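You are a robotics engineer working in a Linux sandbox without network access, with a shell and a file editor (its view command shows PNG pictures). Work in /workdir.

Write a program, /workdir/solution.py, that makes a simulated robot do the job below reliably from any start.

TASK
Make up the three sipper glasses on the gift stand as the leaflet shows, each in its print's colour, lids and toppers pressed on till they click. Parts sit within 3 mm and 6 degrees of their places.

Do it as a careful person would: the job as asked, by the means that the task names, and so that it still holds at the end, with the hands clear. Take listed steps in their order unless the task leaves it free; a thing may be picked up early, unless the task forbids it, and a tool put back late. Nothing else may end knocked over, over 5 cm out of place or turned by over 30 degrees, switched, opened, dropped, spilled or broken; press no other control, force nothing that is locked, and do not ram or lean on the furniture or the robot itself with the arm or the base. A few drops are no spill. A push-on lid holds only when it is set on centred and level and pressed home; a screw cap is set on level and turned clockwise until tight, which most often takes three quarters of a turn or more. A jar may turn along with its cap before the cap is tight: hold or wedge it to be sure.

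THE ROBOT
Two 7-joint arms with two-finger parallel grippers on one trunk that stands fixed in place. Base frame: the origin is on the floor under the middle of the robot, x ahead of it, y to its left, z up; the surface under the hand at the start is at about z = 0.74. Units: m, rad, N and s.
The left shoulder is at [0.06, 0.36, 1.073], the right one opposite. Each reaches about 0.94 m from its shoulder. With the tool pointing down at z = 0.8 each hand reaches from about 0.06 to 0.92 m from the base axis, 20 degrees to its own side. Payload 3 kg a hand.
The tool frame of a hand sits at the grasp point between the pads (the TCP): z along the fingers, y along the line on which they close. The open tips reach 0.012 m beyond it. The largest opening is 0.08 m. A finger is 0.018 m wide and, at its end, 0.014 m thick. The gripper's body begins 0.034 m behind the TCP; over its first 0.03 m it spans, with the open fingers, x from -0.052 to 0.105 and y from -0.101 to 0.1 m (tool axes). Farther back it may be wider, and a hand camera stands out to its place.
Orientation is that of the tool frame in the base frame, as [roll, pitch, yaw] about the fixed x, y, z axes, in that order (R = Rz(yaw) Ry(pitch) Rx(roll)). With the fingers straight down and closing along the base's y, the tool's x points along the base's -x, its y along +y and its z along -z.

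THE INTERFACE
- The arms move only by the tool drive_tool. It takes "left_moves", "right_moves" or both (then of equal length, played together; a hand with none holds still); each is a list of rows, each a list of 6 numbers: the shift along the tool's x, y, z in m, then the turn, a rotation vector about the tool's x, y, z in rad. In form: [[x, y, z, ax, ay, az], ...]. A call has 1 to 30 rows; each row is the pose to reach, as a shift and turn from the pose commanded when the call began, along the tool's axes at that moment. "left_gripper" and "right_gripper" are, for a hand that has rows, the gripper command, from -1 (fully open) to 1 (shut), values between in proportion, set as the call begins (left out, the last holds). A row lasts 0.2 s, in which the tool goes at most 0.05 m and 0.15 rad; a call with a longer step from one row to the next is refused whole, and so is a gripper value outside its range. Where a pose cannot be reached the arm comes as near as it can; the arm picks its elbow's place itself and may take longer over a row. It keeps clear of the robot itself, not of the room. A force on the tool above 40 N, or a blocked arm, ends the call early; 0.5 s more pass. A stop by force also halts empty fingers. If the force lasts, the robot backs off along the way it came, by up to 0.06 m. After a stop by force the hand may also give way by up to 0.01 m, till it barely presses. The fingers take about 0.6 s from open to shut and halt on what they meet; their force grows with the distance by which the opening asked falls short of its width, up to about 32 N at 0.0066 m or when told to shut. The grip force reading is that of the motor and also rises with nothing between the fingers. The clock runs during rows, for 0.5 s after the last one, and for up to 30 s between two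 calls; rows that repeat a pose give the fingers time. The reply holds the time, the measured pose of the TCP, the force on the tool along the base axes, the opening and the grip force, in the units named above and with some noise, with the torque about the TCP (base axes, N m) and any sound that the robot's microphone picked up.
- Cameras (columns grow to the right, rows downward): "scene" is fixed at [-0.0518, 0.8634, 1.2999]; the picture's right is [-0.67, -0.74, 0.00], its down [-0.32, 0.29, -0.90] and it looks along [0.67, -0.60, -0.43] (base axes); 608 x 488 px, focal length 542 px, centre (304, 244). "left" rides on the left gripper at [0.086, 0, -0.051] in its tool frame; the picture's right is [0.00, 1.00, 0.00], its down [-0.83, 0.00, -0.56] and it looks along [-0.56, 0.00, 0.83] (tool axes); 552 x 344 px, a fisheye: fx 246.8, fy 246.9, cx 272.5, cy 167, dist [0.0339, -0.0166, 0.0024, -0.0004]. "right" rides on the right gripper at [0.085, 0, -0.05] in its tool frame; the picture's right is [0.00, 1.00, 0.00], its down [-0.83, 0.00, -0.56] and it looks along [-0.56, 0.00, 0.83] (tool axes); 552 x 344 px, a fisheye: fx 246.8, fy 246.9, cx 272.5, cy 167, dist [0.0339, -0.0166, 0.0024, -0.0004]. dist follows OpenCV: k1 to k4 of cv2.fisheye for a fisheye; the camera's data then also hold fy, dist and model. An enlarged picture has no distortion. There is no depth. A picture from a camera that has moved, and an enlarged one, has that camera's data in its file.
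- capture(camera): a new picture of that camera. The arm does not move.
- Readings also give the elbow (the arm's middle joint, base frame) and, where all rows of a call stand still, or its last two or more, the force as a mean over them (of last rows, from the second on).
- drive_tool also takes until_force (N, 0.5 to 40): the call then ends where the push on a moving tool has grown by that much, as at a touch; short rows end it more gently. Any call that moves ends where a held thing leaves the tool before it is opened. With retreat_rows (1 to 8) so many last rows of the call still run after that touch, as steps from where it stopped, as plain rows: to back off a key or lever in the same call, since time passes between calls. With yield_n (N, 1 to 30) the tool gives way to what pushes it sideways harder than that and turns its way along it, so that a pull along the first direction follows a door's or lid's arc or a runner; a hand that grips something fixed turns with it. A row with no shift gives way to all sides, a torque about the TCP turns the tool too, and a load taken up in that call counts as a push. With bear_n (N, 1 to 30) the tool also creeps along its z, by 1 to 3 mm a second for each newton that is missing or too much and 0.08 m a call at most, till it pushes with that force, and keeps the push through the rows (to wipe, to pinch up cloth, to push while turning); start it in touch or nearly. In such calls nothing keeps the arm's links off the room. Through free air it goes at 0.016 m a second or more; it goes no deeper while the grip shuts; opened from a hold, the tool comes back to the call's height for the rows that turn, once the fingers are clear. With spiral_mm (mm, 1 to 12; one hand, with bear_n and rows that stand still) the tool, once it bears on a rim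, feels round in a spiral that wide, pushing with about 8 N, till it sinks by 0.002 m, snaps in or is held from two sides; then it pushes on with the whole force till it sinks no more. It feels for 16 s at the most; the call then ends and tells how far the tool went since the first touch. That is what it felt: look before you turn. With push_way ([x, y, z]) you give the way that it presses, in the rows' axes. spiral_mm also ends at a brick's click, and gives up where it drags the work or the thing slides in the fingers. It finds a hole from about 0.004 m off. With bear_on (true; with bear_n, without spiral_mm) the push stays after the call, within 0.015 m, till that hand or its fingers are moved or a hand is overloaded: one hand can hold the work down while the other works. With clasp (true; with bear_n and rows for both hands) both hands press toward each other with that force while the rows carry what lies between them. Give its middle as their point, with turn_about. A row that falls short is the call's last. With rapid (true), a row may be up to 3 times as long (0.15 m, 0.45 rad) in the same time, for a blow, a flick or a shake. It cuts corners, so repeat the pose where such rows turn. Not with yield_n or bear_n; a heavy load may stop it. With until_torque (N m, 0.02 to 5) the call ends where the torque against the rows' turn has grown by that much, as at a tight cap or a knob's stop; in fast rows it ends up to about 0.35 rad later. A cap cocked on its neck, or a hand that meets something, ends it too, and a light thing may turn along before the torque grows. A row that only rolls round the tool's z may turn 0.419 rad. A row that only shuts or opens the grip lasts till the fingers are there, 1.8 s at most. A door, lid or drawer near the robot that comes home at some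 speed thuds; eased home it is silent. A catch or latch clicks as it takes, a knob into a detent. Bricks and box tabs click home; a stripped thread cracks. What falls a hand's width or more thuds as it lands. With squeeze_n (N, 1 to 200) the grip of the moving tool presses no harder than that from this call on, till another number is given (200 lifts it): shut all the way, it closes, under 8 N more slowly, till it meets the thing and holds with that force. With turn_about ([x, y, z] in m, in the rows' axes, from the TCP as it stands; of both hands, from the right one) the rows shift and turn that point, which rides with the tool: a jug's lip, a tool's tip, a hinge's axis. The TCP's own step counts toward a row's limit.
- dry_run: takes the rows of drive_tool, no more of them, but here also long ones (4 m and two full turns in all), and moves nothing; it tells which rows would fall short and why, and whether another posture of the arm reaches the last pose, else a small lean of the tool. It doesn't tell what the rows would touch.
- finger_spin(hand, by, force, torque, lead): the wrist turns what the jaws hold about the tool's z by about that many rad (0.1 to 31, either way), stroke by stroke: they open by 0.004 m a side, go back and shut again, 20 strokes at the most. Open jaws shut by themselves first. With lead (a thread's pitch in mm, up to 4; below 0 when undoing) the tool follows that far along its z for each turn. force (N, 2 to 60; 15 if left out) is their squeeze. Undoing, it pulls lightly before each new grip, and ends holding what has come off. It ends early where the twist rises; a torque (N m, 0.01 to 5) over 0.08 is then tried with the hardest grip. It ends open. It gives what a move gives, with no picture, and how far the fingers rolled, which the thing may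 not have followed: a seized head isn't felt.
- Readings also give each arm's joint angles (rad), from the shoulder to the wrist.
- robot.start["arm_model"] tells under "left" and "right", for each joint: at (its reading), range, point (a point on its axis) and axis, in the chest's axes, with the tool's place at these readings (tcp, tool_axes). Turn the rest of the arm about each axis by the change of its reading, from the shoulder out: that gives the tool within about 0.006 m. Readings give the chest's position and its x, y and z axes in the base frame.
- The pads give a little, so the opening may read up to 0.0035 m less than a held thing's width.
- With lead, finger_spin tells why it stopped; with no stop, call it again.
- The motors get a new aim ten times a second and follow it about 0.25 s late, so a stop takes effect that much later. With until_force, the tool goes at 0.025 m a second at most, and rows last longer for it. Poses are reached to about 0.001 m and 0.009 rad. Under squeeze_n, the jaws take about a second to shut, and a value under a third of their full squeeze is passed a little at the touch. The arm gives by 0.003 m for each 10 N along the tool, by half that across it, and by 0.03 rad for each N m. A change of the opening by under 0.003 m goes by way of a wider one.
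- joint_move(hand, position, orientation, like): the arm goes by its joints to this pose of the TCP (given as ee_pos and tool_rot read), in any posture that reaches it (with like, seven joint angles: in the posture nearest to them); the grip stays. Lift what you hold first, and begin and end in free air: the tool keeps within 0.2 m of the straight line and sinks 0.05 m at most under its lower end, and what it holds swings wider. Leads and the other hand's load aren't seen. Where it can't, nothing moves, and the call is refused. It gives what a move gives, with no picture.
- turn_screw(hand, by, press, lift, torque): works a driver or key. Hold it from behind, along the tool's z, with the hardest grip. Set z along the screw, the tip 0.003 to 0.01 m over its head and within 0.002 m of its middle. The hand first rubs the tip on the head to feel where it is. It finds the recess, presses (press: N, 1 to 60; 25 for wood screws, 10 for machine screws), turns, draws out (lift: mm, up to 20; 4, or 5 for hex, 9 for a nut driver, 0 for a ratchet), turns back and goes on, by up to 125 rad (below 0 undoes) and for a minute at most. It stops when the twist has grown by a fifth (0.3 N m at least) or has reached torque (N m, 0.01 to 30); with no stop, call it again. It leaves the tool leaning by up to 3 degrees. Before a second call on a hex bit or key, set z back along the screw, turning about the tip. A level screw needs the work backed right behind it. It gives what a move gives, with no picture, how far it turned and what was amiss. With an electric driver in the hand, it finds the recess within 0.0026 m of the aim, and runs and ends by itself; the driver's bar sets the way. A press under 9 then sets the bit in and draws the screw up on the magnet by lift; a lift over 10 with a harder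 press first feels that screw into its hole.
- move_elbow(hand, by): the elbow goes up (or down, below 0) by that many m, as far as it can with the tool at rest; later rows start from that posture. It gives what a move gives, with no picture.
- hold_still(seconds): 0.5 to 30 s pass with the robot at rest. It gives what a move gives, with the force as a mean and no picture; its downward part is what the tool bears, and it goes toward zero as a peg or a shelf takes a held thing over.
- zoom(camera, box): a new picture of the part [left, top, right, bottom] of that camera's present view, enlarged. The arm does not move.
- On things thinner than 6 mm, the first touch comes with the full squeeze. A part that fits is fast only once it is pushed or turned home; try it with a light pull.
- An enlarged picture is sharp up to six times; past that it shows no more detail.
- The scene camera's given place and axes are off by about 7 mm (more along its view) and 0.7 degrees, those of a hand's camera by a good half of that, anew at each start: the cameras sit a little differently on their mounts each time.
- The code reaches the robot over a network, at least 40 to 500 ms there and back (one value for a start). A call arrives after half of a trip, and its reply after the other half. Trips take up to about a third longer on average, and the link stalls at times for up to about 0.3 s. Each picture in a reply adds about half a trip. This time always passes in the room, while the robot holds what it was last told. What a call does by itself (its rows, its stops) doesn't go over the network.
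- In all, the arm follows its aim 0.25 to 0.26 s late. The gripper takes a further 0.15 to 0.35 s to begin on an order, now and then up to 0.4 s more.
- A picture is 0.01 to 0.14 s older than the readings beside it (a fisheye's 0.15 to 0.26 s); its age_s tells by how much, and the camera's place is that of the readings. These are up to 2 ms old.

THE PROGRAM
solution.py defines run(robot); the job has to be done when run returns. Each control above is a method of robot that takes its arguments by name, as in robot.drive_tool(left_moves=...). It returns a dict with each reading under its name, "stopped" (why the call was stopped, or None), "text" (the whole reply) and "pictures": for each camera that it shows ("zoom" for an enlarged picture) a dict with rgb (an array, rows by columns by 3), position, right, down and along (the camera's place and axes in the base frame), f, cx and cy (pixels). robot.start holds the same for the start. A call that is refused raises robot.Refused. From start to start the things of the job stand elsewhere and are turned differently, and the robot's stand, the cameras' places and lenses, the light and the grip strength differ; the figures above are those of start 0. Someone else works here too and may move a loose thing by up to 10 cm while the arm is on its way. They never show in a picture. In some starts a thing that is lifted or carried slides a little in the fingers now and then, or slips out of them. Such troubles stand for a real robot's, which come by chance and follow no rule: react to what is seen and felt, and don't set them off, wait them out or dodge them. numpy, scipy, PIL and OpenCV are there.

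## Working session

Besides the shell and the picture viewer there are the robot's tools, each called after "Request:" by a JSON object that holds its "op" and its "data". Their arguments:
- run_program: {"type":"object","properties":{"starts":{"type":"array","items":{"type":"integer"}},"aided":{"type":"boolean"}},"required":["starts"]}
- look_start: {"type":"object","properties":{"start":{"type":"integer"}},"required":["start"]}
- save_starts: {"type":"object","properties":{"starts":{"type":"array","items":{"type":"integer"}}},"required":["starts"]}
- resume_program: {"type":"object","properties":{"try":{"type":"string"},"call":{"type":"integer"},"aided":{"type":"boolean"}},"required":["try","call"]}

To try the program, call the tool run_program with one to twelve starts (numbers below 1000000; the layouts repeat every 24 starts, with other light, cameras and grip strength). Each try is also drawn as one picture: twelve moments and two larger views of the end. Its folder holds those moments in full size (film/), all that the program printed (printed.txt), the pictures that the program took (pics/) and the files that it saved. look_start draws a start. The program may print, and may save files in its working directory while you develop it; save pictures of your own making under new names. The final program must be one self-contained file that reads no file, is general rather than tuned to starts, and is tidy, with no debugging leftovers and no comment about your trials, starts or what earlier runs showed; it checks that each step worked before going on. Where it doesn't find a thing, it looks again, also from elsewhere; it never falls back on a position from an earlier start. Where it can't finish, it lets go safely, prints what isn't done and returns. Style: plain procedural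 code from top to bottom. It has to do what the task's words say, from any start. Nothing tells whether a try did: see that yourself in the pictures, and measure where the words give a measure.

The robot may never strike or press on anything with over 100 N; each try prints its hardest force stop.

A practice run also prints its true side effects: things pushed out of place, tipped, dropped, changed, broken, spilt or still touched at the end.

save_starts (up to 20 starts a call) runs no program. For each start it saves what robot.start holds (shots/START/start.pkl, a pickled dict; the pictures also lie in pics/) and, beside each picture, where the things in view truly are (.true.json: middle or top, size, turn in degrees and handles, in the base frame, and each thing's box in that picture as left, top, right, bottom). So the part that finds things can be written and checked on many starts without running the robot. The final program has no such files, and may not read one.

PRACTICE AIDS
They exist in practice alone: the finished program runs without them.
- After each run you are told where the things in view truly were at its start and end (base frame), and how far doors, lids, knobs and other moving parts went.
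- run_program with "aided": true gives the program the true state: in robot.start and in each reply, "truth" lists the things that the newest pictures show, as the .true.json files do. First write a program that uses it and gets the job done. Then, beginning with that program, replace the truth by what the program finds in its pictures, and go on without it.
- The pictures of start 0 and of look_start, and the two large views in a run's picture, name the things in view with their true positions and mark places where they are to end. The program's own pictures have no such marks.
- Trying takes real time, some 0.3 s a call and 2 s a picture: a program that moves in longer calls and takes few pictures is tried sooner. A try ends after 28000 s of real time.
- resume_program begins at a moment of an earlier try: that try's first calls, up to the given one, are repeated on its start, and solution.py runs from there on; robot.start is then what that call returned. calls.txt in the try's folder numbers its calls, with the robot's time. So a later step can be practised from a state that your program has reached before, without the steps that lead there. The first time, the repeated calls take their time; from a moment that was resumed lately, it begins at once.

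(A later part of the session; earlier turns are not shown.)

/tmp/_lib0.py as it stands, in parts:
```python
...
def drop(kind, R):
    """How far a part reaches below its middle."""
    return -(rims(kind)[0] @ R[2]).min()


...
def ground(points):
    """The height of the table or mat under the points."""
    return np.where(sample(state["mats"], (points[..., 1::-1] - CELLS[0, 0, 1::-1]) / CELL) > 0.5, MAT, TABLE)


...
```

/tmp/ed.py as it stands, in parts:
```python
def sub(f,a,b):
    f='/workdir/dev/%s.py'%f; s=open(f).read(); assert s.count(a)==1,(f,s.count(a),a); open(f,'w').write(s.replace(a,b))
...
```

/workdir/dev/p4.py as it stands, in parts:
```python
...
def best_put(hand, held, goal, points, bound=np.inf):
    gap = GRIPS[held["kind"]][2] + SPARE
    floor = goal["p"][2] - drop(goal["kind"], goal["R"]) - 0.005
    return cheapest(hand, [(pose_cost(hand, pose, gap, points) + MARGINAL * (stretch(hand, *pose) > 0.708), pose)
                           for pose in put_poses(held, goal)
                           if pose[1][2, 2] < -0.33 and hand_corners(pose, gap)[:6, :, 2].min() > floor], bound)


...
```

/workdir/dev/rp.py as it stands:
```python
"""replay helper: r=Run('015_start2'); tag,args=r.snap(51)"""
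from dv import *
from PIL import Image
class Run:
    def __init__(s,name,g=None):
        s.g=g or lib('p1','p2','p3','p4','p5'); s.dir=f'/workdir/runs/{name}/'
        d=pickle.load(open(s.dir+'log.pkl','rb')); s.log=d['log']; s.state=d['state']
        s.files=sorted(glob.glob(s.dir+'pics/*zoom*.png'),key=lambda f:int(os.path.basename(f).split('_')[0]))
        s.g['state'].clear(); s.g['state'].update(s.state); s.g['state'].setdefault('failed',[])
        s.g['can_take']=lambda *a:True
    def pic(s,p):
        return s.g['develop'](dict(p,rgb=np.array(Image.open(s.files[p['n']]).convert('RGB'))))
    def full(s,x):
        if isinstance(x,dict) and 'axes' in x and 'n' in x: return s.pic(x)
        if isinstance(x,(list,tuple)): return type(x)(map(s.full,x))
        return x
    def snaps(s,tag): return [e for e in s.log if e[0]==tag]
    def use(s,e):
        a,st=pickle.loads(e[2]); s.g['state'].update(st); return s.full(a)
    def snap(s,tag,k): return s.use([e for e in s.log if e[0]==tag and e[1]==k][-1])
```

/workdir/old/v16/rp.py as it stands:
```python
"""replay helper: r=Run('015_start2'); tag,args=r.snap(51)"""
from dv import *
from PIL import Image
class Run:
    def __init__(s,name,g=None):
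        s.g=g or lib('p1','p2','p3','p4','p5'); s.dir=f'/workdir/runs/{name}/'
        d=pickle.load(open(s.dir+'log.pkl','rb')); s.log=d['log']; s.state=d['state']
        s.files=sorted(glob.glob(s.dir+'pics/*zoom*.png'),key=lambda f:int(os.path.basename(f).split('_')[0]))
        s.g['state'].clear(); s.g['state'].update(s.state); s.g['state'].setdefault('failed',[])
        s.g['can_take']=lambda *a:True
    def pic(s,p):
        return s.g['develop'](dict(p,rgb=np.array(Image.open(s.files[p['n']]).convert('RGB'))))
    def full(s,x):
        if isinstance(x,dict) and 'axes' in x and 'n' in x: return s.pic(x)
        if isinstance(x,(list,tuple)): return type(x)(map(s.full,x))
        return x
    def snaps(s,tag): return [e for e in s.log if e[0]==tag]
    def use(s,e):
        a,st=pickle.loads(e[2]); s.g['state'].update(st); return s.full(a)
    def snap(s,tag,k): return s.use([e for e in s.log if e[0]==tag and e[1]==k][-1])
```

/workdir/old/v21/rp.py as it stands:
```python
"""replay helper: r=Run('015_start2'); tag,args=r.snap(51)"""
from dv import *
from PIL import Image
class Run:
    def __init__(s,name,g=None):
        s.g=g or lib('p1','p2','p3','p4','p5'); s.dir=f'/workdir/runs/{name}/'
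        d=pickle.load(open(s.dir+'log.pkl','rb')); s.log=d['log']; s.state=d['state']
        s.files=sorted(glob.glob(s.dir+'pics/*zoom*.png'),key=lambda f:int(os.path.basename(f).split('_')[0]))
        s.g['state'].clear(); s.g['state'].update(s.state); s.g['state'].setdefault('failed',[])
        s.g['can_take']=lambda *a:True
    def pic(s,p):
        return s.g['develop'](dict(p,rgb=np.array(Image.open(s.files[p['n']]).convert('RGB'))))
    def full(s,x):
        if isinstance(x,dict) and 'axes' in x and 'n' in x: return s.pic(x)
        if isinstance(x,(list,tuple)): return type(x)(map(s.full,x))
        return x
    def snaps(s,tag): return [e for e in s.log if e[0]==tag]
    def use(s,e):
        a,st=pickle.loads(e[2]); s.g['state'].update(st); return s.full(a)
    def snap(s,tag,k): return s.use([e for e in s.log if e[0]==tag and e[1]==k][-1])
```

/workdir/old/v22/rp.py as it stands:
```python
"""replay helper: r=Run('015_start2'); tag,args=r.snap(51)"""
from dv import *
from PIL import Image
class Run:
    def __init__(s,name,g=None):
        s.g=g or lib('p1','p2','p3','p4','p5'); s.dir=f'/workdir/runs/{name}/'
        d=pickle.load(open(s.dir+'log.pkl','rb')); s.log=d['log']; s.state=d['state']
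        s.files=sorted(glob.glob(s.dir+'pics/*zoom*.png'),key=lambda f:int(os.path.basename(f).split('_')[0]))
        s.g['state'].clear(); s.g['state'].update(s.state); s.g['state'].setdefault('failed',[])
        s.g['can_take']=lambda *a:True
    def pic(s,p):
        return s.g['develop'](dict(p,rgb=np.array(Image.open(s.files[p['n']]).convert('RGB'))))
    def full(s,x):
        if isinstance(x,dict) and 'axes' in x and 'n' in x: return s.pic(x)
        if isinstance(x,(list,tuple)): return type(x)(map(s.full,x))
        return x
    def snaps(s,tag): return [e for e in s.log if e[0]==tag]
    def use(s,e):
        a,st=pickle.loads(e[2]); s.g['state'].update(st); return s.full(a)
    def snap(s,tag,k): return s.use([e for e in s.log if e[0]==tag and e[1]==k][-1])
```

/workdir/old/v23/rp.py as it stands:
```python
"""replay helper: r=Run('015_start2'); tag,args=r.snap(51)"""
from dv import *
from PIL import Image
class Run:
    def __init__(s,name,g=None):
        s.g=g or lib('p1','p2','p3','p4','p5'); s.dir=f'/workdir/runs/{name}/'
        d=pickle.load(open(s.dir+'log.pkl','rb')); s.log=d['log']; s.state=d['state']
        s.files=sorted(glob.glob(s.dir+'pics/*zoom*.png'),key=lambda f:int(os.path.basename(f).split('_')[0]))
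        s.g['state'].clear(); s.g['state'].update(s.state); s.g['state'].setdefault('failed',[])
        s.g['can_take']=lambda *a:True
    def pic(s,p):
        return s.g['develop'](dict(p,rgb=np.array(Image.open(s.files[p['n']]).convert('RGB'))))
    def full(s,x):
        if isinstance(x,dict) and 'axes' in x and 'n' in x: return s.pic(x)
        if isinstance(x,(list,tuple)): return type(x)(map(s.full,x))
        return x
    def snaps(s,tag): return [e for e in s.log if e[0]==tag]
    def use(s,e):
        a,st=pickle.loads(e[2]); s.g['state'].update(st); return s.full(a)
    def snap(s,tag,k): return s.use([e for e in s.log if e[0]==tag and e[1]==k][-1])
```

```bash
cd /workdir; cat dev/p1.py; cat dev/kin.py; cat dev/ed.py; cat mk py
```

```text
"""Make up three sipper glasses on the gift stand, step by step as the leaflet shows."""
import functools
import itertools

import cv2
import numpy as np
from scipy import ndimage
from scipy.optimize import least_squares
from scipy.spatial import KDTree
from scipy.spatial.transform import Rotation

# ------------------------------------------------------------------ the robot

HANDS = ("left", "right")
SIDE = {"left": 1, "right": -1}
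UP = np.array([0.0, 0.0, 1.0])
FINGERS_DOWN = np.diag([-1.0, 1.0, -1.0])
OPEN = 0.08
ARM_FOLDED, ARM_REACH = 0.225, 0.714   # the least and the most from shoulder to wrist
WRIST_RANGE = np.radians([-205, 110])  # of the left hand; the right one is its mirror image
MOST_OUTWARD = {"left": 0.45, "right": 0.15}  # how far the tool may lean out past the line of the forearm
ELBOW_LIMIT = -0.45                    # a rack stands farther to the right
HIGH = 1.08                            # at this height the hand clears all that is on the table
PARKED_JOINTS = [0, -0.6, 0, 1.7, 0, 2.0, 0]

robot = None
state = {}


def unit(v):
    return v / np.maximum(np.linalg.norm(v, axis=-1, keepdims=True), 1e-12)


def turn(vector):
    return cv2.Rodrigues(np.asarray(vector, float))[0]


def turn_vector(R):
    return Rotation.from_matrix(R).as_rotvec()


def angle(a, b):
    return np.degrees(np.arccos(np.clip(unit(a) @ unit(b), -1, 1)))


def shortest_turn(a, b):
    """The rotation vector that takes direction a to direction b."""
    normal = np.cross(a, b)
    if np.linalg.norm(normal) < 1e-9:
        normal = np.cross(a, [0.6, 0.8, 0.01])
    return unit(normal) * np.radians(angle(a, b))


def heading(v):
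    return np.arctan2(v[1], v[0])


def tool(yaw, pitch=0.0):
    """Fingers down and camera toward the robot at (0, 0); a pitch above 0 raises the camera."""
    return turn(UP * yaw) @ FINGERS_DOWN @ turn([0, np.radians(pitch), 0])


def shoulder(hand):
    return np.array([0.06, 0.36 * SIDE[hand], 1.073])


def other_hand(hand):
    return HANDS[hand == HANDS[0]]


def lean_and_yaw(hand, p, R):
    """Split a tool orientation into a lean and a yaw, the yaw on the wrist's own branch."""
    lean = shortest_turn(-UP, R[:, 2])
    yaw = heading(-(turn(lean).T @ R)[:, 0])
    middle = heading(p - shoulder(hand)) + SIDE[hand] * WRIST_RANGE.mean()
    return lean, middle + (yaw - middle + np.pi) % (2 * np.pi) - np.pi


def wrist(hand, p, R):
    """The middle of the wrist with the tool at this pose."""
    flange = p - 0.207 * R[:, 2]
    toward = shoulder(hand) - flange
    return flange + 0.088 * unit(toward - (toward @ R[:, 2]) * R[:, 2])


def stretch(hand, p, R):
    return np.linalg.norm(wrist(hand, p, R) - shoulder(hand))


def forearm_axes(hand, p, R):
    """Along the forearm toward the raised elbow, across it and up from it, as columns."""
    toward = shoulder(hand) - wrist(hand, p, R)
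    length = np.linalg.norm(toward)
    bend = 0.21 + np.arccos(min((length ** 2 + 0.393 ** 2 - 0.327 ** 2) / (2 * length * 0.393), 1))
    return turn(UP * heading(toward)) @ turn([0, -np.arcsin(toward[2] / length) - bend, 0])


def wrist_turn(hand, p, R):
    return SIDE[hand] * (lean_and_yaw(hand, p, R)[1] - heading(p - shoulder(hand)))


def wrist_twist(hand, p, R):
    """How far (rad) the forearm has to roll, or the wrist to bend backward; the elbow then tends to swing out."""
    _, sideways, outward = R[:, 2] @ forearm_axes(hand, p, R)
    return np.arctan2(abs(sideways), max(-outward, 0) + 0.15) + 2 * max(outward + 0.1, 0)


def reaches(hand, p, R):
    """Whether the arm gets to the pose without swinging its elbow out into the furniture."""
    if not (ARM_FOLDED < stretch(hand, p, R) < ARM_REACH and WRIST_RANGE[0] < wrist_turn(hand, p, R) < WRIST_RANGE[1]):
        return False
    forearm = forearm_axes(hand, p, R)
    _, rightward, outward = R[:, 2] @ forearm
    elbow = wrist(hand, p, R)[1] + 0.393 * (forearm[1, 0] + min(rightward, 0) * (1 + outward))
    return outward < MOST_OUTWARD[hand] and elbow > ELBOW_LIMIT


def within_reach(hand, p, R):
    """The pose, drawn in toward the shoulder or pushed out from it as far as the arm needs."""
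    outward = unit((p - shoulder(hand)) * [1, 1, 0])
    while stretch(hand, p, R) > ARM_REACH and (p - shoulder(hand)) @ outward > 0:
        p = p - 0.002 * outward
    while stretch(hand, p, R) < ARM_FOLDED:
        p = p + 0.002 * outward
    return p, R


def measured(hand):
    reply = state["reply"]
    return (np.array(reply[hand + "_ee_pos"]),
            Rotation.from_euler("xyz", reply[hand + "_tool_rot"]).as_matrix())


def finger_gap(hand):
    return state["reply"][hand + "_finger_gap"]


def raised(pose, by):
    return pose[0] + by * UP, pose[1]


def backed(pose, by):
    """The pose, raised along the steepest line that runs between the fingers."""
    closing = pose[1][:, 1]
    return pose[0] + by * (UP - closing[2] * closing) / (1 - closing[2] ** 2), pose[1]


def is_near(pose, other, distance, degrees):
    return (np.linalg.norm(pose[0] - other[0]) < distance
            and np.trace(pose[1].T @ other[1]) > 1 + 2 * np.cos(np.radians(degrees)))


def poses_through(hand, waypoints, step=0.04, swing=0.14):
    """Poses along straight lines from the first waypoint on, at most a step (m) and a swing (rad) apart."""
    poses = []
    for start, end in zip(waypoints, waypoints[1:]):
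        (lean0, yaw0), (lean1, yaw1) = lean_and_yaw(hand, *start), lean_and_yaw(hand, *end)
        n = np.ceil(max(np.linalg.norm(end[0] - start[0]) / step,
                        (np.linalg.norm(lean1 - lean0) + abs(yaw1 - yaw0)) / swing) - 1e-3)
        poses += [(start[0] + s / n * (end[0] - start[0]),
                   turn(lean0 + s / n * (lean1 - lean0)) @ tool(yaw0 + s / n * (yaw1 - yaw0)))
                  for s in np.arange(1, n + 1)]
    return poses or waypoints[-1:]


def rows_for(hand, poses):
    p0, R0 = measured(hand)
    return {hand + "_moves": [np.r_[R0.T @ (p - p0), turn_vector(R0.T @ R)].tolist() for p, R in poses]}


def drive(hand, poses, gap=None, **options):
    """Play the poses as rows. True if they ran to their end."""
    if gap is not None:
        options[hand + "_gripper"] = float(np.clip(1 - 2 * gap / OPEN, -1, 1))
    while poses:
        R0 = measured(hand)[1]
        count = next((i for i, (_, R) in enumerate(poses[:30]) if np.trace(R0.T @ R) < -0.8), 30)
        batch, poses = poses[:count], poses[count:]
        reply = state["reply"] = robot.drive_tool(**rows_for(hand, batch), **options)
        state["heard"] += str(reply.get("heard", ""))
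        if reply["stopped"] or not is_near(measured(hand), batch[-1], 0.06 if poses else 0.015, 6):
            return False
        if poses:
            poses[:1] = poses_through(hand, [measured(hand), poses[0]])
    return True


def move(hand, waypoints, gap=None):
    """Go through the waypoints in free air and ease into the last one."""
    poses = [measured(hand)] + poses_through(hand, [measured(hand)] + waypoints)
    (before, _), (p, R) = poses[-2:]
    return drive(hand, poses[1:-1] + [(p + s * (before - p), R) for s in (0.25, 0.06, 0)], gap)


def line_up(hand, point, target):
    """Bring a point of the tool frame over the target while sinking by 3 mm; the joints' steps average out."""
    for share in (1, 1 / 2, 1 / 3):
        p, R = measured(hand)
        drive(hand, [(p + (target - p - R @ point) * [share, share, 0] - 0.001 * UP, R)] * 2)


def lower(hand, depth, force, way=raised):
    """Go down in a straight line, gently. True if the tool touched something on the way."""
    start = measured(hand)
    return not drive(hand, poses_through(hand, [start, way(start, -depth)], max(0.0015, depth / 27)), until_force=force)


def set_fingers(hand, gap):
    drive(hand, [measured(hand)] * 3, gap)


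def raise_elbow(hand):
    """Bring the elbow back up if it has drifted sideways. True if it is then clear of the furniture."""
    sideways = unit(np.cross(UP, wrist(hand, *measured(hand)) - shoulder(hand)))
    if abs((state["reply"][hand + "_elbow"] - shoulder(hand)) @ sideways) > 0.06:
        state["reply"] = robot.move_elbow(hand=hand, by=0.3)
    return state["reply"][hand + "_elbow"][1] > ELBOW_LIMIT


def rise(hand, gap=None):
    p, R = measured(hand)
    move(hand, [within_reach(hand, np.r_[p[:2], z], R) for z in (min(p[2] + 0.1, HIGH), HIGH)], gap)


def park(*hands):
    """Draw the hands back and high up, out of each other's way, with the arms in a plain posture."""
    for hand in hands:
        p, R = np.array([0.33, 0.36 * SIDE[hand], 1.42]), tool(0)
        if not is_near(measured(hand), (p, R), 0.02, 10):
            rise(hand)
            try:
                state["reply"] = robot.joint_move(hand=hand, position=p.tolist(), like=PARKED_JOINTS,
                                                  orientation=Rotation.from_matrix(R).as_euler("xyz").tolist())
            except robot.Refused:
                move(hand, [(p, R)])


def can_take(hand, pose):
    """Whether the arm can come down to the pose; unless that is plain, the robot is asked."""
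    if (angle(pose[1][:, 2], -UP) < 21 and 0.4 < stretch(hand, *pose) < 0.7 and -2.3 < wrist_turn(hand, *pose) < 1.3
            and SIDE[hand] * pose[0][1] > -0.1):
        return True
    poses = poses_through(hand, [measured(hand), within_reach(hand, *raised(pose, 0.1)), pose], 0.2, 0.6)
    return f"{hand} hand would fall short" not in robot.dry_run(**rows_for(hand, poses[:30]))


# ------------------------------------------------------------------ the hand cameras

def begin(machine):
    global robot
    robot = machine
    state.clear()
    state.update(reply=robot.start, heard="", mount={}, lens={}, mount_error={}, white={})
    for hand in HANDS:
        p, R = measured(hand)
        lens = state["lens"][hand] = robot.start["pictures"][hand]
        state["mount"][hand] = (R.T @ (lens["position"] - p), R.T @ camera_axes(lens))
        state["mount_error"][hand] = np.zeros(6)
        state["white"][hand] = table_white(lens["rgb"])


def table_white(rgb):
    """The camera's colour cast, from the bright and nearly grey pixels of the table."""
    pixels = rgb.reshape(-1, 3).astype(np.float32) + 1
    grey = pixels[pixels.min(1) > 0.72 * pixels.max(1)]
    white = np.median(grey[grey.sum(1) > np.percentile(grey.sum(1), 60)], axis=0)
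    return (white / white.max()).astype(np.float32)


def camera_axes(picture):
    u, _, vt = np.linalg.svd(np.array([picture["right"], picture["down"], picture["along"]]).T)
    return u @ vt


def fisheye_pixels(hand, pose, points):
    """Where the points would show in the hand's fisheye with the tool at this pose."""
    lens, (offset, axes) = state["lens"][hand], state["mount"][hand]
    q = ((np.atleast_2d(points) - pose[0]) @ pose[1] - offset) @ axes
    off_axis = np.arctan2(np.hypot(q[:, 0], q[:, 1]), q[:, 2])
    bent = off_axis * np.polyval(np.r_[lens["dist"][::-1], 1], off_axis ** 2)
    return [lens["cx"], lens["cy"]] + lens["f"] * bent[:, None] * unit(q[:, :2])


def zoom(hand, box):
    """An enlarged picture, with the tool's pose and opening at the time."""
    picture = robot.zoom(camera=hand, box=[int(round(x)) for x in box])["pictures"]["zoom"]
    return dict(picture, hand=hand, pose=measured(hand), gap=finger_gap(hand),
                axes=camera_axes(picture))


def zoom_on(hand, points, margin):
    """An enlarged picture of the points and the margin (m) around them."""
    grown = np.atleast_2d(points)[:, None] + margin * np.vstack([np.eye(3), -np.eye(3)])
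    pixels = fisheye_pixels(hand, measured(hand), grown.reshape(-1, 3))
    low, high = pixels.min(0), pixels.max(0)
    size = np.array(state["lens"][hand]["rgb"].shape[1::-1])
    half = np.clip((high - low).max() / 2, 46, 150)
    middle = np.clip((low + high) / 2, half, size - half)
    return zoom(hand, np.r_[middle - half, middle + half])


def camera(picture):
    """The true place and axes of the camera, as far as its mount has been measured."""
    error = state["mount_error"][picture["hand"]]
    return picture["position"] + picture["axes"] @ error[:3], picture["axes"] @ turn(error[3:])


def project(picture, points):
    place, axes = camera(picture)
    q = (points - place) @ axes
    return picture["f"] * q[..., :2] / np.maximum(q[..., 2:], 1e-3) + [picture["cx"], picture["cy"]]


def rays(picture, pixels):
    flat = (np.asarray(pixels, float) - [picture["cx"], picture["cy"]]) / picture["f"]
    return unit(np.concatenate([flat, np.ones_like(flat[..., :1])], -1)) @ camera(picture)[1].T


def at_height(picture, pixels, z):
    place, way = camera(picture)[0], rays(picture, pixels)
    return place + way * (z - place[2]) / np.minimum(way[..., 2:], -1e-3)
"""kinematic mock with stubbed vision: ./py dev/kin.py SEED0 N [scatter=0/1] [faults=0..] [layout] [v]"""
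from rp import *
import traceback
RUNS={0:'016_start0',1:'019_start1',2:'016_start26',3:'016_start3',4:'016_start28',5:'019_start5',6:'016_start6',7:'019_start7',8:'019_start8',9:'019_start9',10:'016_start10',11:'016_start11',**{k:'023_start%d'%k for k in range(12,20)}}
RUNS.update({k:d.split('/')[1] for k in range(20,24) for d in sorted(glob.glob('runs/*_start%d/log.pkl'%k))[:1]})
g=lib('p1','p2','p3','p4','p5'); globals().update({k:v for k,v in g.items() if k not in('state',)}); state=g['state']
START=pickle.load(open('/workdir/shots/0/start.pkl','rb'))
def load(s):
    f='/tmp/lay%d.pkl'%s
    if not os.path.exists(f):
        d=pickle.load(open(f'/workdir/runs/{RUNS[s]}/log.pkl','rb')); st=pickle.loads([e for e in d['log'] if e[0]=='pick'][0][2])[1]
        pickle.dump((st['things'],st['table'],d['state']['leaflet'],d['state']['mats']),open(f,'wb'))
    return pickle.load(open(f,'rb'))
class Refused(Exception): pass
def say(*a):
    W.out.append(' '.join(map(str,a)))
    if V: print(*a,flush=True)
def nm(k): return k[0]+(k[1] or '')[:2]
def settle(key,p,R):
    lean=tilt(dict(R=R)); opts={'straw':[90],'glass':[0,90,180],'topper':[0,72,180],'lid':[0,90,180],'boot':[0,90,180]}[key[0]]
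    lean2=min(opts,key=lambda o:abs(o-lean)+(12*(o in(72,90)) if key[0] in('lid','boot','topper') else 0)-(15*(o==72)*(lean>80)))
    R=turn(unit(shortest_turn(UP,R[:,2]))*np.radians(lean2-lean))@R
    t=thing(*key,p,R); t['p'][2]=ground(t['p'])+drop(key[0],R); return t
def scatter(key,around,spread,leans,gap=.004,box=None):
    pts=np.vstack([state['leaflet']]+[surface(v) for k,v in W.T.items() if k!=key]); tree=KDTree(pts[:,:2])
    for i in range(3000):
        p=np.r_[around[:2]+rng.normal(0,1,2)*spread*(1+i/100),0] if box is None else np.r_[rng.uniform(*box),0]
        R=turn(UP*rng.uniform(0,6.3))@turn([0,np.radians(rng.choice(leans)),0])@turn(UP*rng.uniform(0,6.3))
        t=thing(*key,p,R); t['p'][2]=ground(surface(t)).max()+drop(key[0],R)
        side=.36*(1 if key[0] in('boot','glass') else -1)
        if box is not None and not(np.hypot(p[0]-.06,p[1]-side)<.88 and p[0]<state['leaflet'][:,0].min()+.07): continue
        if tree.query(surface(t)[:,:2])[0].min()>gap and on_table(t['p'],.035): return t
    raise RuntimeError('no place')
def seat_for(key,part):
    for name,sup in W.T.items():
        if name[0]==SEATS[key[0]] or name[0]=='holder' and key[0]=='straw':
            s=seated(key,name,sup)
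            if np.linalg.norm((s['p']-part['p'])[:2])<.012 and tilt(part)<10: return s
class Mock:
    Refused=Refused
    def __init__(s): s.start=START; s.pose={h:(np.array(START[h+'_ee_pos']),Rotation.from_euler('xyz',START[h+'_tool_rot']).as_matrix()) for h in HANDS}; s.gap=dict.fromkeys(HANDS,.08); s.held=dict.fromkeys(HANDS); s.slip=None
    def reply(s,stopped=None,heard=''):
        r=dict(stopped=stopped,heard=heard)
        for h in HANDS:
            p,R=s.pose[h]; r.update({h+'_ee_pos':p,h+'_tool_rot':Rotation.from_matrix(R).as_euler('xyz'),h+'_finger_gap':s.gap[h],h+'_elbow':shoulder(h)+[0,0,.3]})
        return r
    def dry_run(s,**k): W.dry+=1; return ''
    def move_elbow(s,**k): return s.reply()
    def joint_move(s,hand,position,orientation,like): s.pose[hand]=(np.array(position),Rotation.from_euler('xyz',orientation).as_matrix()); return s.reply()
    def drive_tool(s,until_force=None,**k):
        h='left' if 'left_moves' in k else 'right'; rows=np.array(k[h+'_moves']); p0,R0=s.pose[h]; W.calls+=1
        if not 1<=len(rows)<=30: raise Refused('rows')
        prev=np.zeros(6)
        for r in rows:
            if np.linalg.norm(r[:3]-prev[:3])>.05 or np.linalg.norm(turn_vector(turn(prev[3:]).T@turn(r[3:])))>.15: raise Refused('step %s'%(r-prev))
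            prev=r
        if h+'_gripper' in k:
            want=(1-k[h+'_gripper'])*.04
            if s.held[h] and want>s.gap[h]+.002:
                key=s.held[h][0]; t=W.T[key]; seat=seat_for(key,t); low=t['p'][2]-drop(key[0],t['R'])-ground(t['p'])
                if seat and abs(seat['p'][2]-t['p'][2])<.004: W.T[key]=dict(thing(*key,seat['p'],seat['R']),on=seat['on'])
                else:
                    W.T[key]=settle(key,t['p'],t['R'])
                    if low>.008+.006*(key[0]=='straw'): say('!dropped',nm(key),round(low,3))
                s.held[h]=None
            if not s.held[h]:
                if want<.001<s.gap[h]:
                    for key in ORDER:
                        q=(surface(W.T[key])-p0)@R0; m=(abs(q[:,0])<.012)&(abs(q[:,2]-.003)<.012)&(abs(q[:,1])<s.gap[h]/2+.001)
                        if m.sum()>1 and np.ptp(q[m,1])>.6*GRIPS[key[0]][2]:
                            t=in_hand(s.pose[h],W.T[key]); t.pop('on',0); t['p'][1]=0; t['p']+=rng.normal(0,.0007,3)*[1,0,1]; t['R']=turn([0,rng.normal(0,.012),0])@turn(shortest_turn(t['R'][:,2],t['R'][:,2]*[1,0,1]))@t['R']
                            s.held[h]=(key,t); want=GRIPS[key[0]][2]-.001; s.slip=rng.integers(6,19) if rng.random()<FAULTS*.05 else None
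                s.gap[h]=want
        for r in rows:
            P=(p0+R0@r[:3],R0@turn(r[3:])); step=np.linalg.norm(P[0]-s.pose[h][0])+.1*np.linalg.norm(turn_vector(P[1].T@s.pose[h][1])); s.pose[h]=P
            if stretch(h,*P)>.722: W.warn('!far',nm(W.key),h,round(stretch(h,*P),3))
            mine=s.held[h] and s.held[h][0]
            if step>.003:
                for key,t in W.T.items():
                    if key!=mine and key[0]!='stand' and np.linalg.norm(t['p']-P[0])<.3:
                        d=box_distances(P,hand_boxes(s.gap[h]),surface(t))
                        if d.min()<.0002:
                            if until_force and key==W.moved: return s.reply('force')
                            W.warn('!hit',nm(key),'box',d.argmin(),'while',nm(W.key))
                        if mine and not until_force and np.linalg.norm(t['p']-W.T[mine]['p'])<.13 and not(key[0] in('holder',SEATS[mine[0]]) and np.linalg.norm((t['p']-W.T[mine]['p'])[:2])<.006) and KDTree(surface(t)).query(surface(carried(P,s.held[h][1])),distance_upper_bound=.002)[0].min()<.002: W.warn('!touch',nm(key),'with',nm(mine))
                if h=='right':
                    F=forearm_axes(h,*P)
                    if P[1][:,2]@F[:,2]>.3: W.warn('!outward',nm(W.key),round(P[1][:,2]@F[:,2],2))
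            if until_force and hand_corners(P,s.gap[h])[:6,:,2].min()<ground(P[0])+.0005: return s.reply('force')
            if mine:
                t=W.T[mine]=carried(P,s.held[h][1])
                if until_force:
                    seat=seat_for(mine,t)
                    if seat:
                        mouth=seat['p'][2]+DEPTHS[seat['on'][0]]
                        if t['p'][2]<mouth<t['p'][2]+.0036 and rng.random()<.06+.08*FAULTS: return s.reply('force')
                        if t['p'][2]<seat['p'][2]+.001: return s.reply('force','snap'*(mine[0] in CLICKING))
                    elif t['p'][2]-drop(mine[0],t['R'])<ground(t['p'])+.001: return s.reply('force')
                elif s.slip is not None and step>.01:
                    s.slip-=1
                    if s.slip<0:
                        s.slip=None
                        if rng.random()<.4:
                            s.held[h][1]['R']=turn([0,rng.normal(0,.15),0])@s.held[h][1]['R']; s.held[h][1]['p']+=rng.normal(0,.002,3)*[1,0,1]; say('slide',nm(mine))
                        else:
                            W.T[mine]=t=scatter(mine,t['p'],.03,{'straw':[90],'glass':[0,0,90,90,90],'topper':[0,0,180,72,162,18],'lid':[0,0,180],'boot':[0,0,0,180,90]}[mine[0]])
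                            s.held[h]=None; s.gap[h]=0; say('slip',nm(mine),t['p'].round(2)[:2],int(tilt(t))); return s.reply('left the tool')
        return s.reply()
def true(part):
    c=[t for k,t in W.T.items() if k[0]==part['kind'] and (k[0] in('glass','holder','stand') or k[1]==part['colour'])]
    t=min(c,key=lambda t:np.linalg.norm(t['p']-part['p'])); return t
def seen(part,reach):
    t=true(part)
    if np.linalg.norm(t['p']-part['p'])>reach or rng.random()<.004*FAULTS: return dict(part,score=.1)
    return dict(part,p=t['p']+rng.normal(0,.0002,3),R=t['R'],score=.7)
def noisy(t,colour): return dict(thing(t['kind'],colour,t['p']+rng.normal(0,.001,3),turn(rng.normal(0,.01,3))@t['R']),score=.6)
def find_(pics,kind,colour,known,prop=None):
    return [noisy(t,colour) for k,t in W.T.items() if k[0]==kind and colour in(None,k[1]) and not any(o['kind']==kind and np.linalg.norm(o['p']-t['p'])<.02 for o in known) and rng.random()>.01*FAULTS and (len(pics)>2 or np.linalg.norm((t['p']-pics[-1]['pose'][0])[:2])<.07)]
def zoom_(hand,*a): W.pics+=1; return dict(hand=hand,pose=measured(hand),gap=finger_gap(hand))
g.update(zoom=zoom_,zoom_on=zoom_,develop=lambda p:p,measure_mounts=lambda:False,find_table=lambda p:W.table,find_leaflet=lambda p:W.leaflet,find_mats=lambda *a:W.mats,
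  find_stand=lambda p:dict(W.T[STAND]),find=find_,views_of=lambda p,q:p,blanked=lambda p,m:p,cover=lambda *a:0,
  best_match=lambda pics,gs,sh,*a,**k:seen(gs[0],np.linalg.norm(sh,axis=1).max()+.004),track=lambda pics,part,gs,sh,*a:seen(part,np.linalg.norm(sh,axis=1).max()+.02),
  either_way_up=lambda pics,part,*a:seen(part,.012),fit=lambda pics,part,*a,**k:seen(part,.003),print_marks=lambda v,gl:np.array([200.*(c==true(gl)['colour']) for c in COLOURS]),print=lambda *a:W.printed.append(a))
def wrap(name):
    def d(f): o=g[name]; g[name]=lambda *a,**k:f(o,*a,**k)
    return d
def desc(h,P): return '%s%d/%d'%(h[0],np.degrees(wrist_turn(h,*P)),angle(P[1][:,2],-UP)*np.sign(P[1][2,0]))
@wrap('approach')
def _(o,key,early):
    W.key=key; t0=time.process_time()
    if rng.random()<.03*FAULTS and key[0]!='straw' and 'on' not in W.T[key]:
        t=W.T[key]; W.T[key]=t=scatter(key,t['p'],.045,[90*round(tilt(t)/90)],.01); say('moved',nm(key),t['p'].round(2)[:2]); W.moved=key
    job=o(key,early); fin=job and job['goal'].get('on')==home(key)['on']; t=W.T[key]
    if not fin or tilt(t)>45 or V: say(nm(key)+'*'*early,'t%d'%tilt(t),(desc(job['hand'],job['pose'])+'>'+desc(job['hand'],job['put'])[1:]+('' if fin else ' R%d%s'%(tilt(job['goal']),'h'*('on' in job['goal'])))) if job else 'NONE%s'%t['p'][:2].round(2),'%ds'%(time.process_time()-t0) if time.process_time()-t0>8 else '')
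    W.none=W.none+1 if not job and np.linalg.norm(t['p']-W.lastp)<.001 else 0; W.lastp=t['p']
    if W.none>1 and not early: raise StopIteration
    return job
@wrap('put_aside')
def _(o,job):
    if holds(job): say('!aside',nm(job['key']))
    o(job)
@wrap('grip')
def _(o,job):
    r=o(job)
    if not r: say('!nogrip',nm(job['key']))
    return r
@wrap('survey')
def _(o,shift): W.surveys+=1; return o(shift)
a=sys.argv[1:]+[None]*6; SCAT=int(a[2] or 0); FAULTS=float(a[3] or 0); V=a[5]
if __name__=='__main__':
  good=0
  for seed in range(int(a[0]),int(a[0])+int(a[1])):
    rng=np.random.default_rng(seed); lay=int(a[4]) if a[4] not in(None,'-') else sorted(RUNS)[seed%len(RUNS)]
    class W: out=[]; printed=[]; calls=pics=dry=surveys=none=0; key=('',''); lastp=np.zeros(3); moved=None; warned=set()
    def warn(*x):
        if x[:2] not in W.warned: W.warned.add(x[:2]); say(*x)
    W.warn=warn
    T,W.table,W.leaflet,W.mats=load(lay); W.T={k:thing(v['kind'],v['colour'],v['p'],v['R']) for k,v in T.items()}
    state.update(table=W.table,leaflet=W.leaflet,mats=W.mats,things=W.T)
    if SCAT:
        loose=[k for k in ORDER if k[0]!='straw']; near,far,right,left=W.table
        for k in loose: del W.T[k]
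        for k in loose:
            box=([near+.03,right+.55],[near+.48,left-.035]) if k[0] in('boot','glass') else ([near+.03,right+.16],[near+.48,right+.72])
            W.T[k]=scatter(k,None,0,{'glass':[0]*7+[90],'topper':[0]*20+[72,180]}.get(k[0],[0]),.015,box)
    t0=time.process_time(); err=''
    try: run(Mock())
    except StopIteration: pass
    except Exception: err=traceback.format_exc()[-600:]
    ok=len(state['done'])==15 and all('on' in W.T[k] and W.T[k]['on'][0]==SEATS[k[0]] for k in ORDER); good+=ok
    bad=not ok or any('!' in o for o in W.out)
    if bad or not(SCAT or FAULTS): print('ok  ' if ok else 'FAIL',seed,'L%d'%lay,'%ds'%(time.process_time()-t0),'sv%d'%W.surveys,'|'.join(o.strip() for o in W.out if not ok or not(SCAT or FAULTS) or o[0]=='!' or o.startswith('slide'))[-420:],[p for p in W.printed if 'refused' in p[0]] or '',err,flush=True)
  print('good',good,'of',a[1])
def sub(f,a,b):
    f='/workdir/dev/%s.py'%f; s=open(f).read(); assert s.count(a)==1,(f,s.count(a),a); open(f,'w').write(s.replace(a,b))
def repl(f,start,end,new):
    f='/workdir/dev/%s.py'%f; s=open(f).read(); i=s.index(start); j=s.index(end,i+1) if end else len(s); open(f,'w').write(s[:i]+new+s[j:])
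#!/bin/bash
# ./mk [dbg]  builds solution.py
cd /workdir
python3 - "$@" <<'P'
import sys
parts=['p1','p2','p3','p4','p5']+sys.argv[1:]
open('solution.py','w').write('\n\n'.join(open(f'dev/{p}.py').read().strip('\n')+'\n' for p in parts))
P
python3 -m py_compile solution.py && wc -l solution.py; rm -rf __pycache__
#!/bin/bash
PYTHONPATH=/workdir/dev:$PYTHONPATH exec python3 "$@"
```

```bash
cd /workdir; cat > /tmp/e.py <<'E'
from ed import *
sub('p4','''    floor = goal["p"][2] - drop(goal["kind"], goal["R"]) - 0.005
''','''    floor = (goal["p"][2] - drop(goal["kind"], goal["R"]) if "on" in goal else ground(goal["p"])) - 0.005
''')
E
./py /tmp/e.py; nproc; (timeout 500 ./py dev/kin.py 12 1 & timeout 500 ./py dev/kin.py 15 1 & timeout 500 ./py dev/kin.py 110 1 1 & wait)
```

```text
2
ok   15 L15 19s sv1 strawpu* t0 r-117/-50>-45/40 R90|strawpu t90 r-45/40>79/-49  
good 1 of 1
ok   12 L12 20s sv1 glasspi t90 l69/0>29/0 R90|glasspi t90 l29/50>0/-40|strawpu* t0 r-98/-50>81/40 R90|strawpu t90 l-13/40>-54/-50|topperpi t1 l-111/28>-84/29 R0  
good 1 of 1
ok   110 L10 24s sv1 !touch holderpu with topperpu|!hit holderpu box 3 while topperpu  
good 1 of 1
```

```bash
cd /workdir; (timeout 500 ./py dev/kin.py 110 1 1 0 - v > /tmp/a.txt & timeout 500 ./py dev/kin.py 112 1 1 0 - v > /tmp/b.txt & wait); cat /tmp/a.txt; echo; cat /tmp/b.txt
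```

```text
bootpu t0 l-20/0>-17/0 
bootpi t0 l-18/0>-57/0 
bootye t0 l-19/0>-2/0 
glasspu t0 l-13/-19>-15/-19 
glasspi t0 l-22/0>-20/0 
glassye t0 l5/0>-14/0 
strawye* t0 l-47/-50>-140/39 R90 
strawpu* t0 r-19/0>-14/0 R0h 
strawpu* t0 r-113/-50>-1/39 R90 
lidpu t0 r-158/29>-46/29 R0 
lidpu t0 r-15/0>-19/0 
lidpi t0 r-12/0>-16/0 
lidye t0 l-62/0>-12/0 
strawpu t90 r-1/40>-91/-50 
strawpi t0 r-15/0>-16/0 
strawye t90 l-140/40>-123/-50 
topperpu t0 r7/-9>-18/-9 
!touch holderpu with topperpu
!hit holderpu box 3 while topperpu
topperpi t0 l3/0>-44/0 
topperye t0 l4/0>9/0 
ok   110 L10 22s sv1 !touch holderpu with topperpu|!hit holderpu box 3 while topperpu  
good 1 of 1

bootpu t0 NONE[0.57 0.55] 
bootpu t0 NONE[0.57 0.55] 
bootpu t0 NONE[0.57 0.55] 
FAIL 112 L12 18s sv3 bootpu t0 NONE[0.57 0.55]|bootpu t0 NONE[0.57 0.55]|bootpu t0 NONE[0.57 0.55]  
good 0 of 1
```

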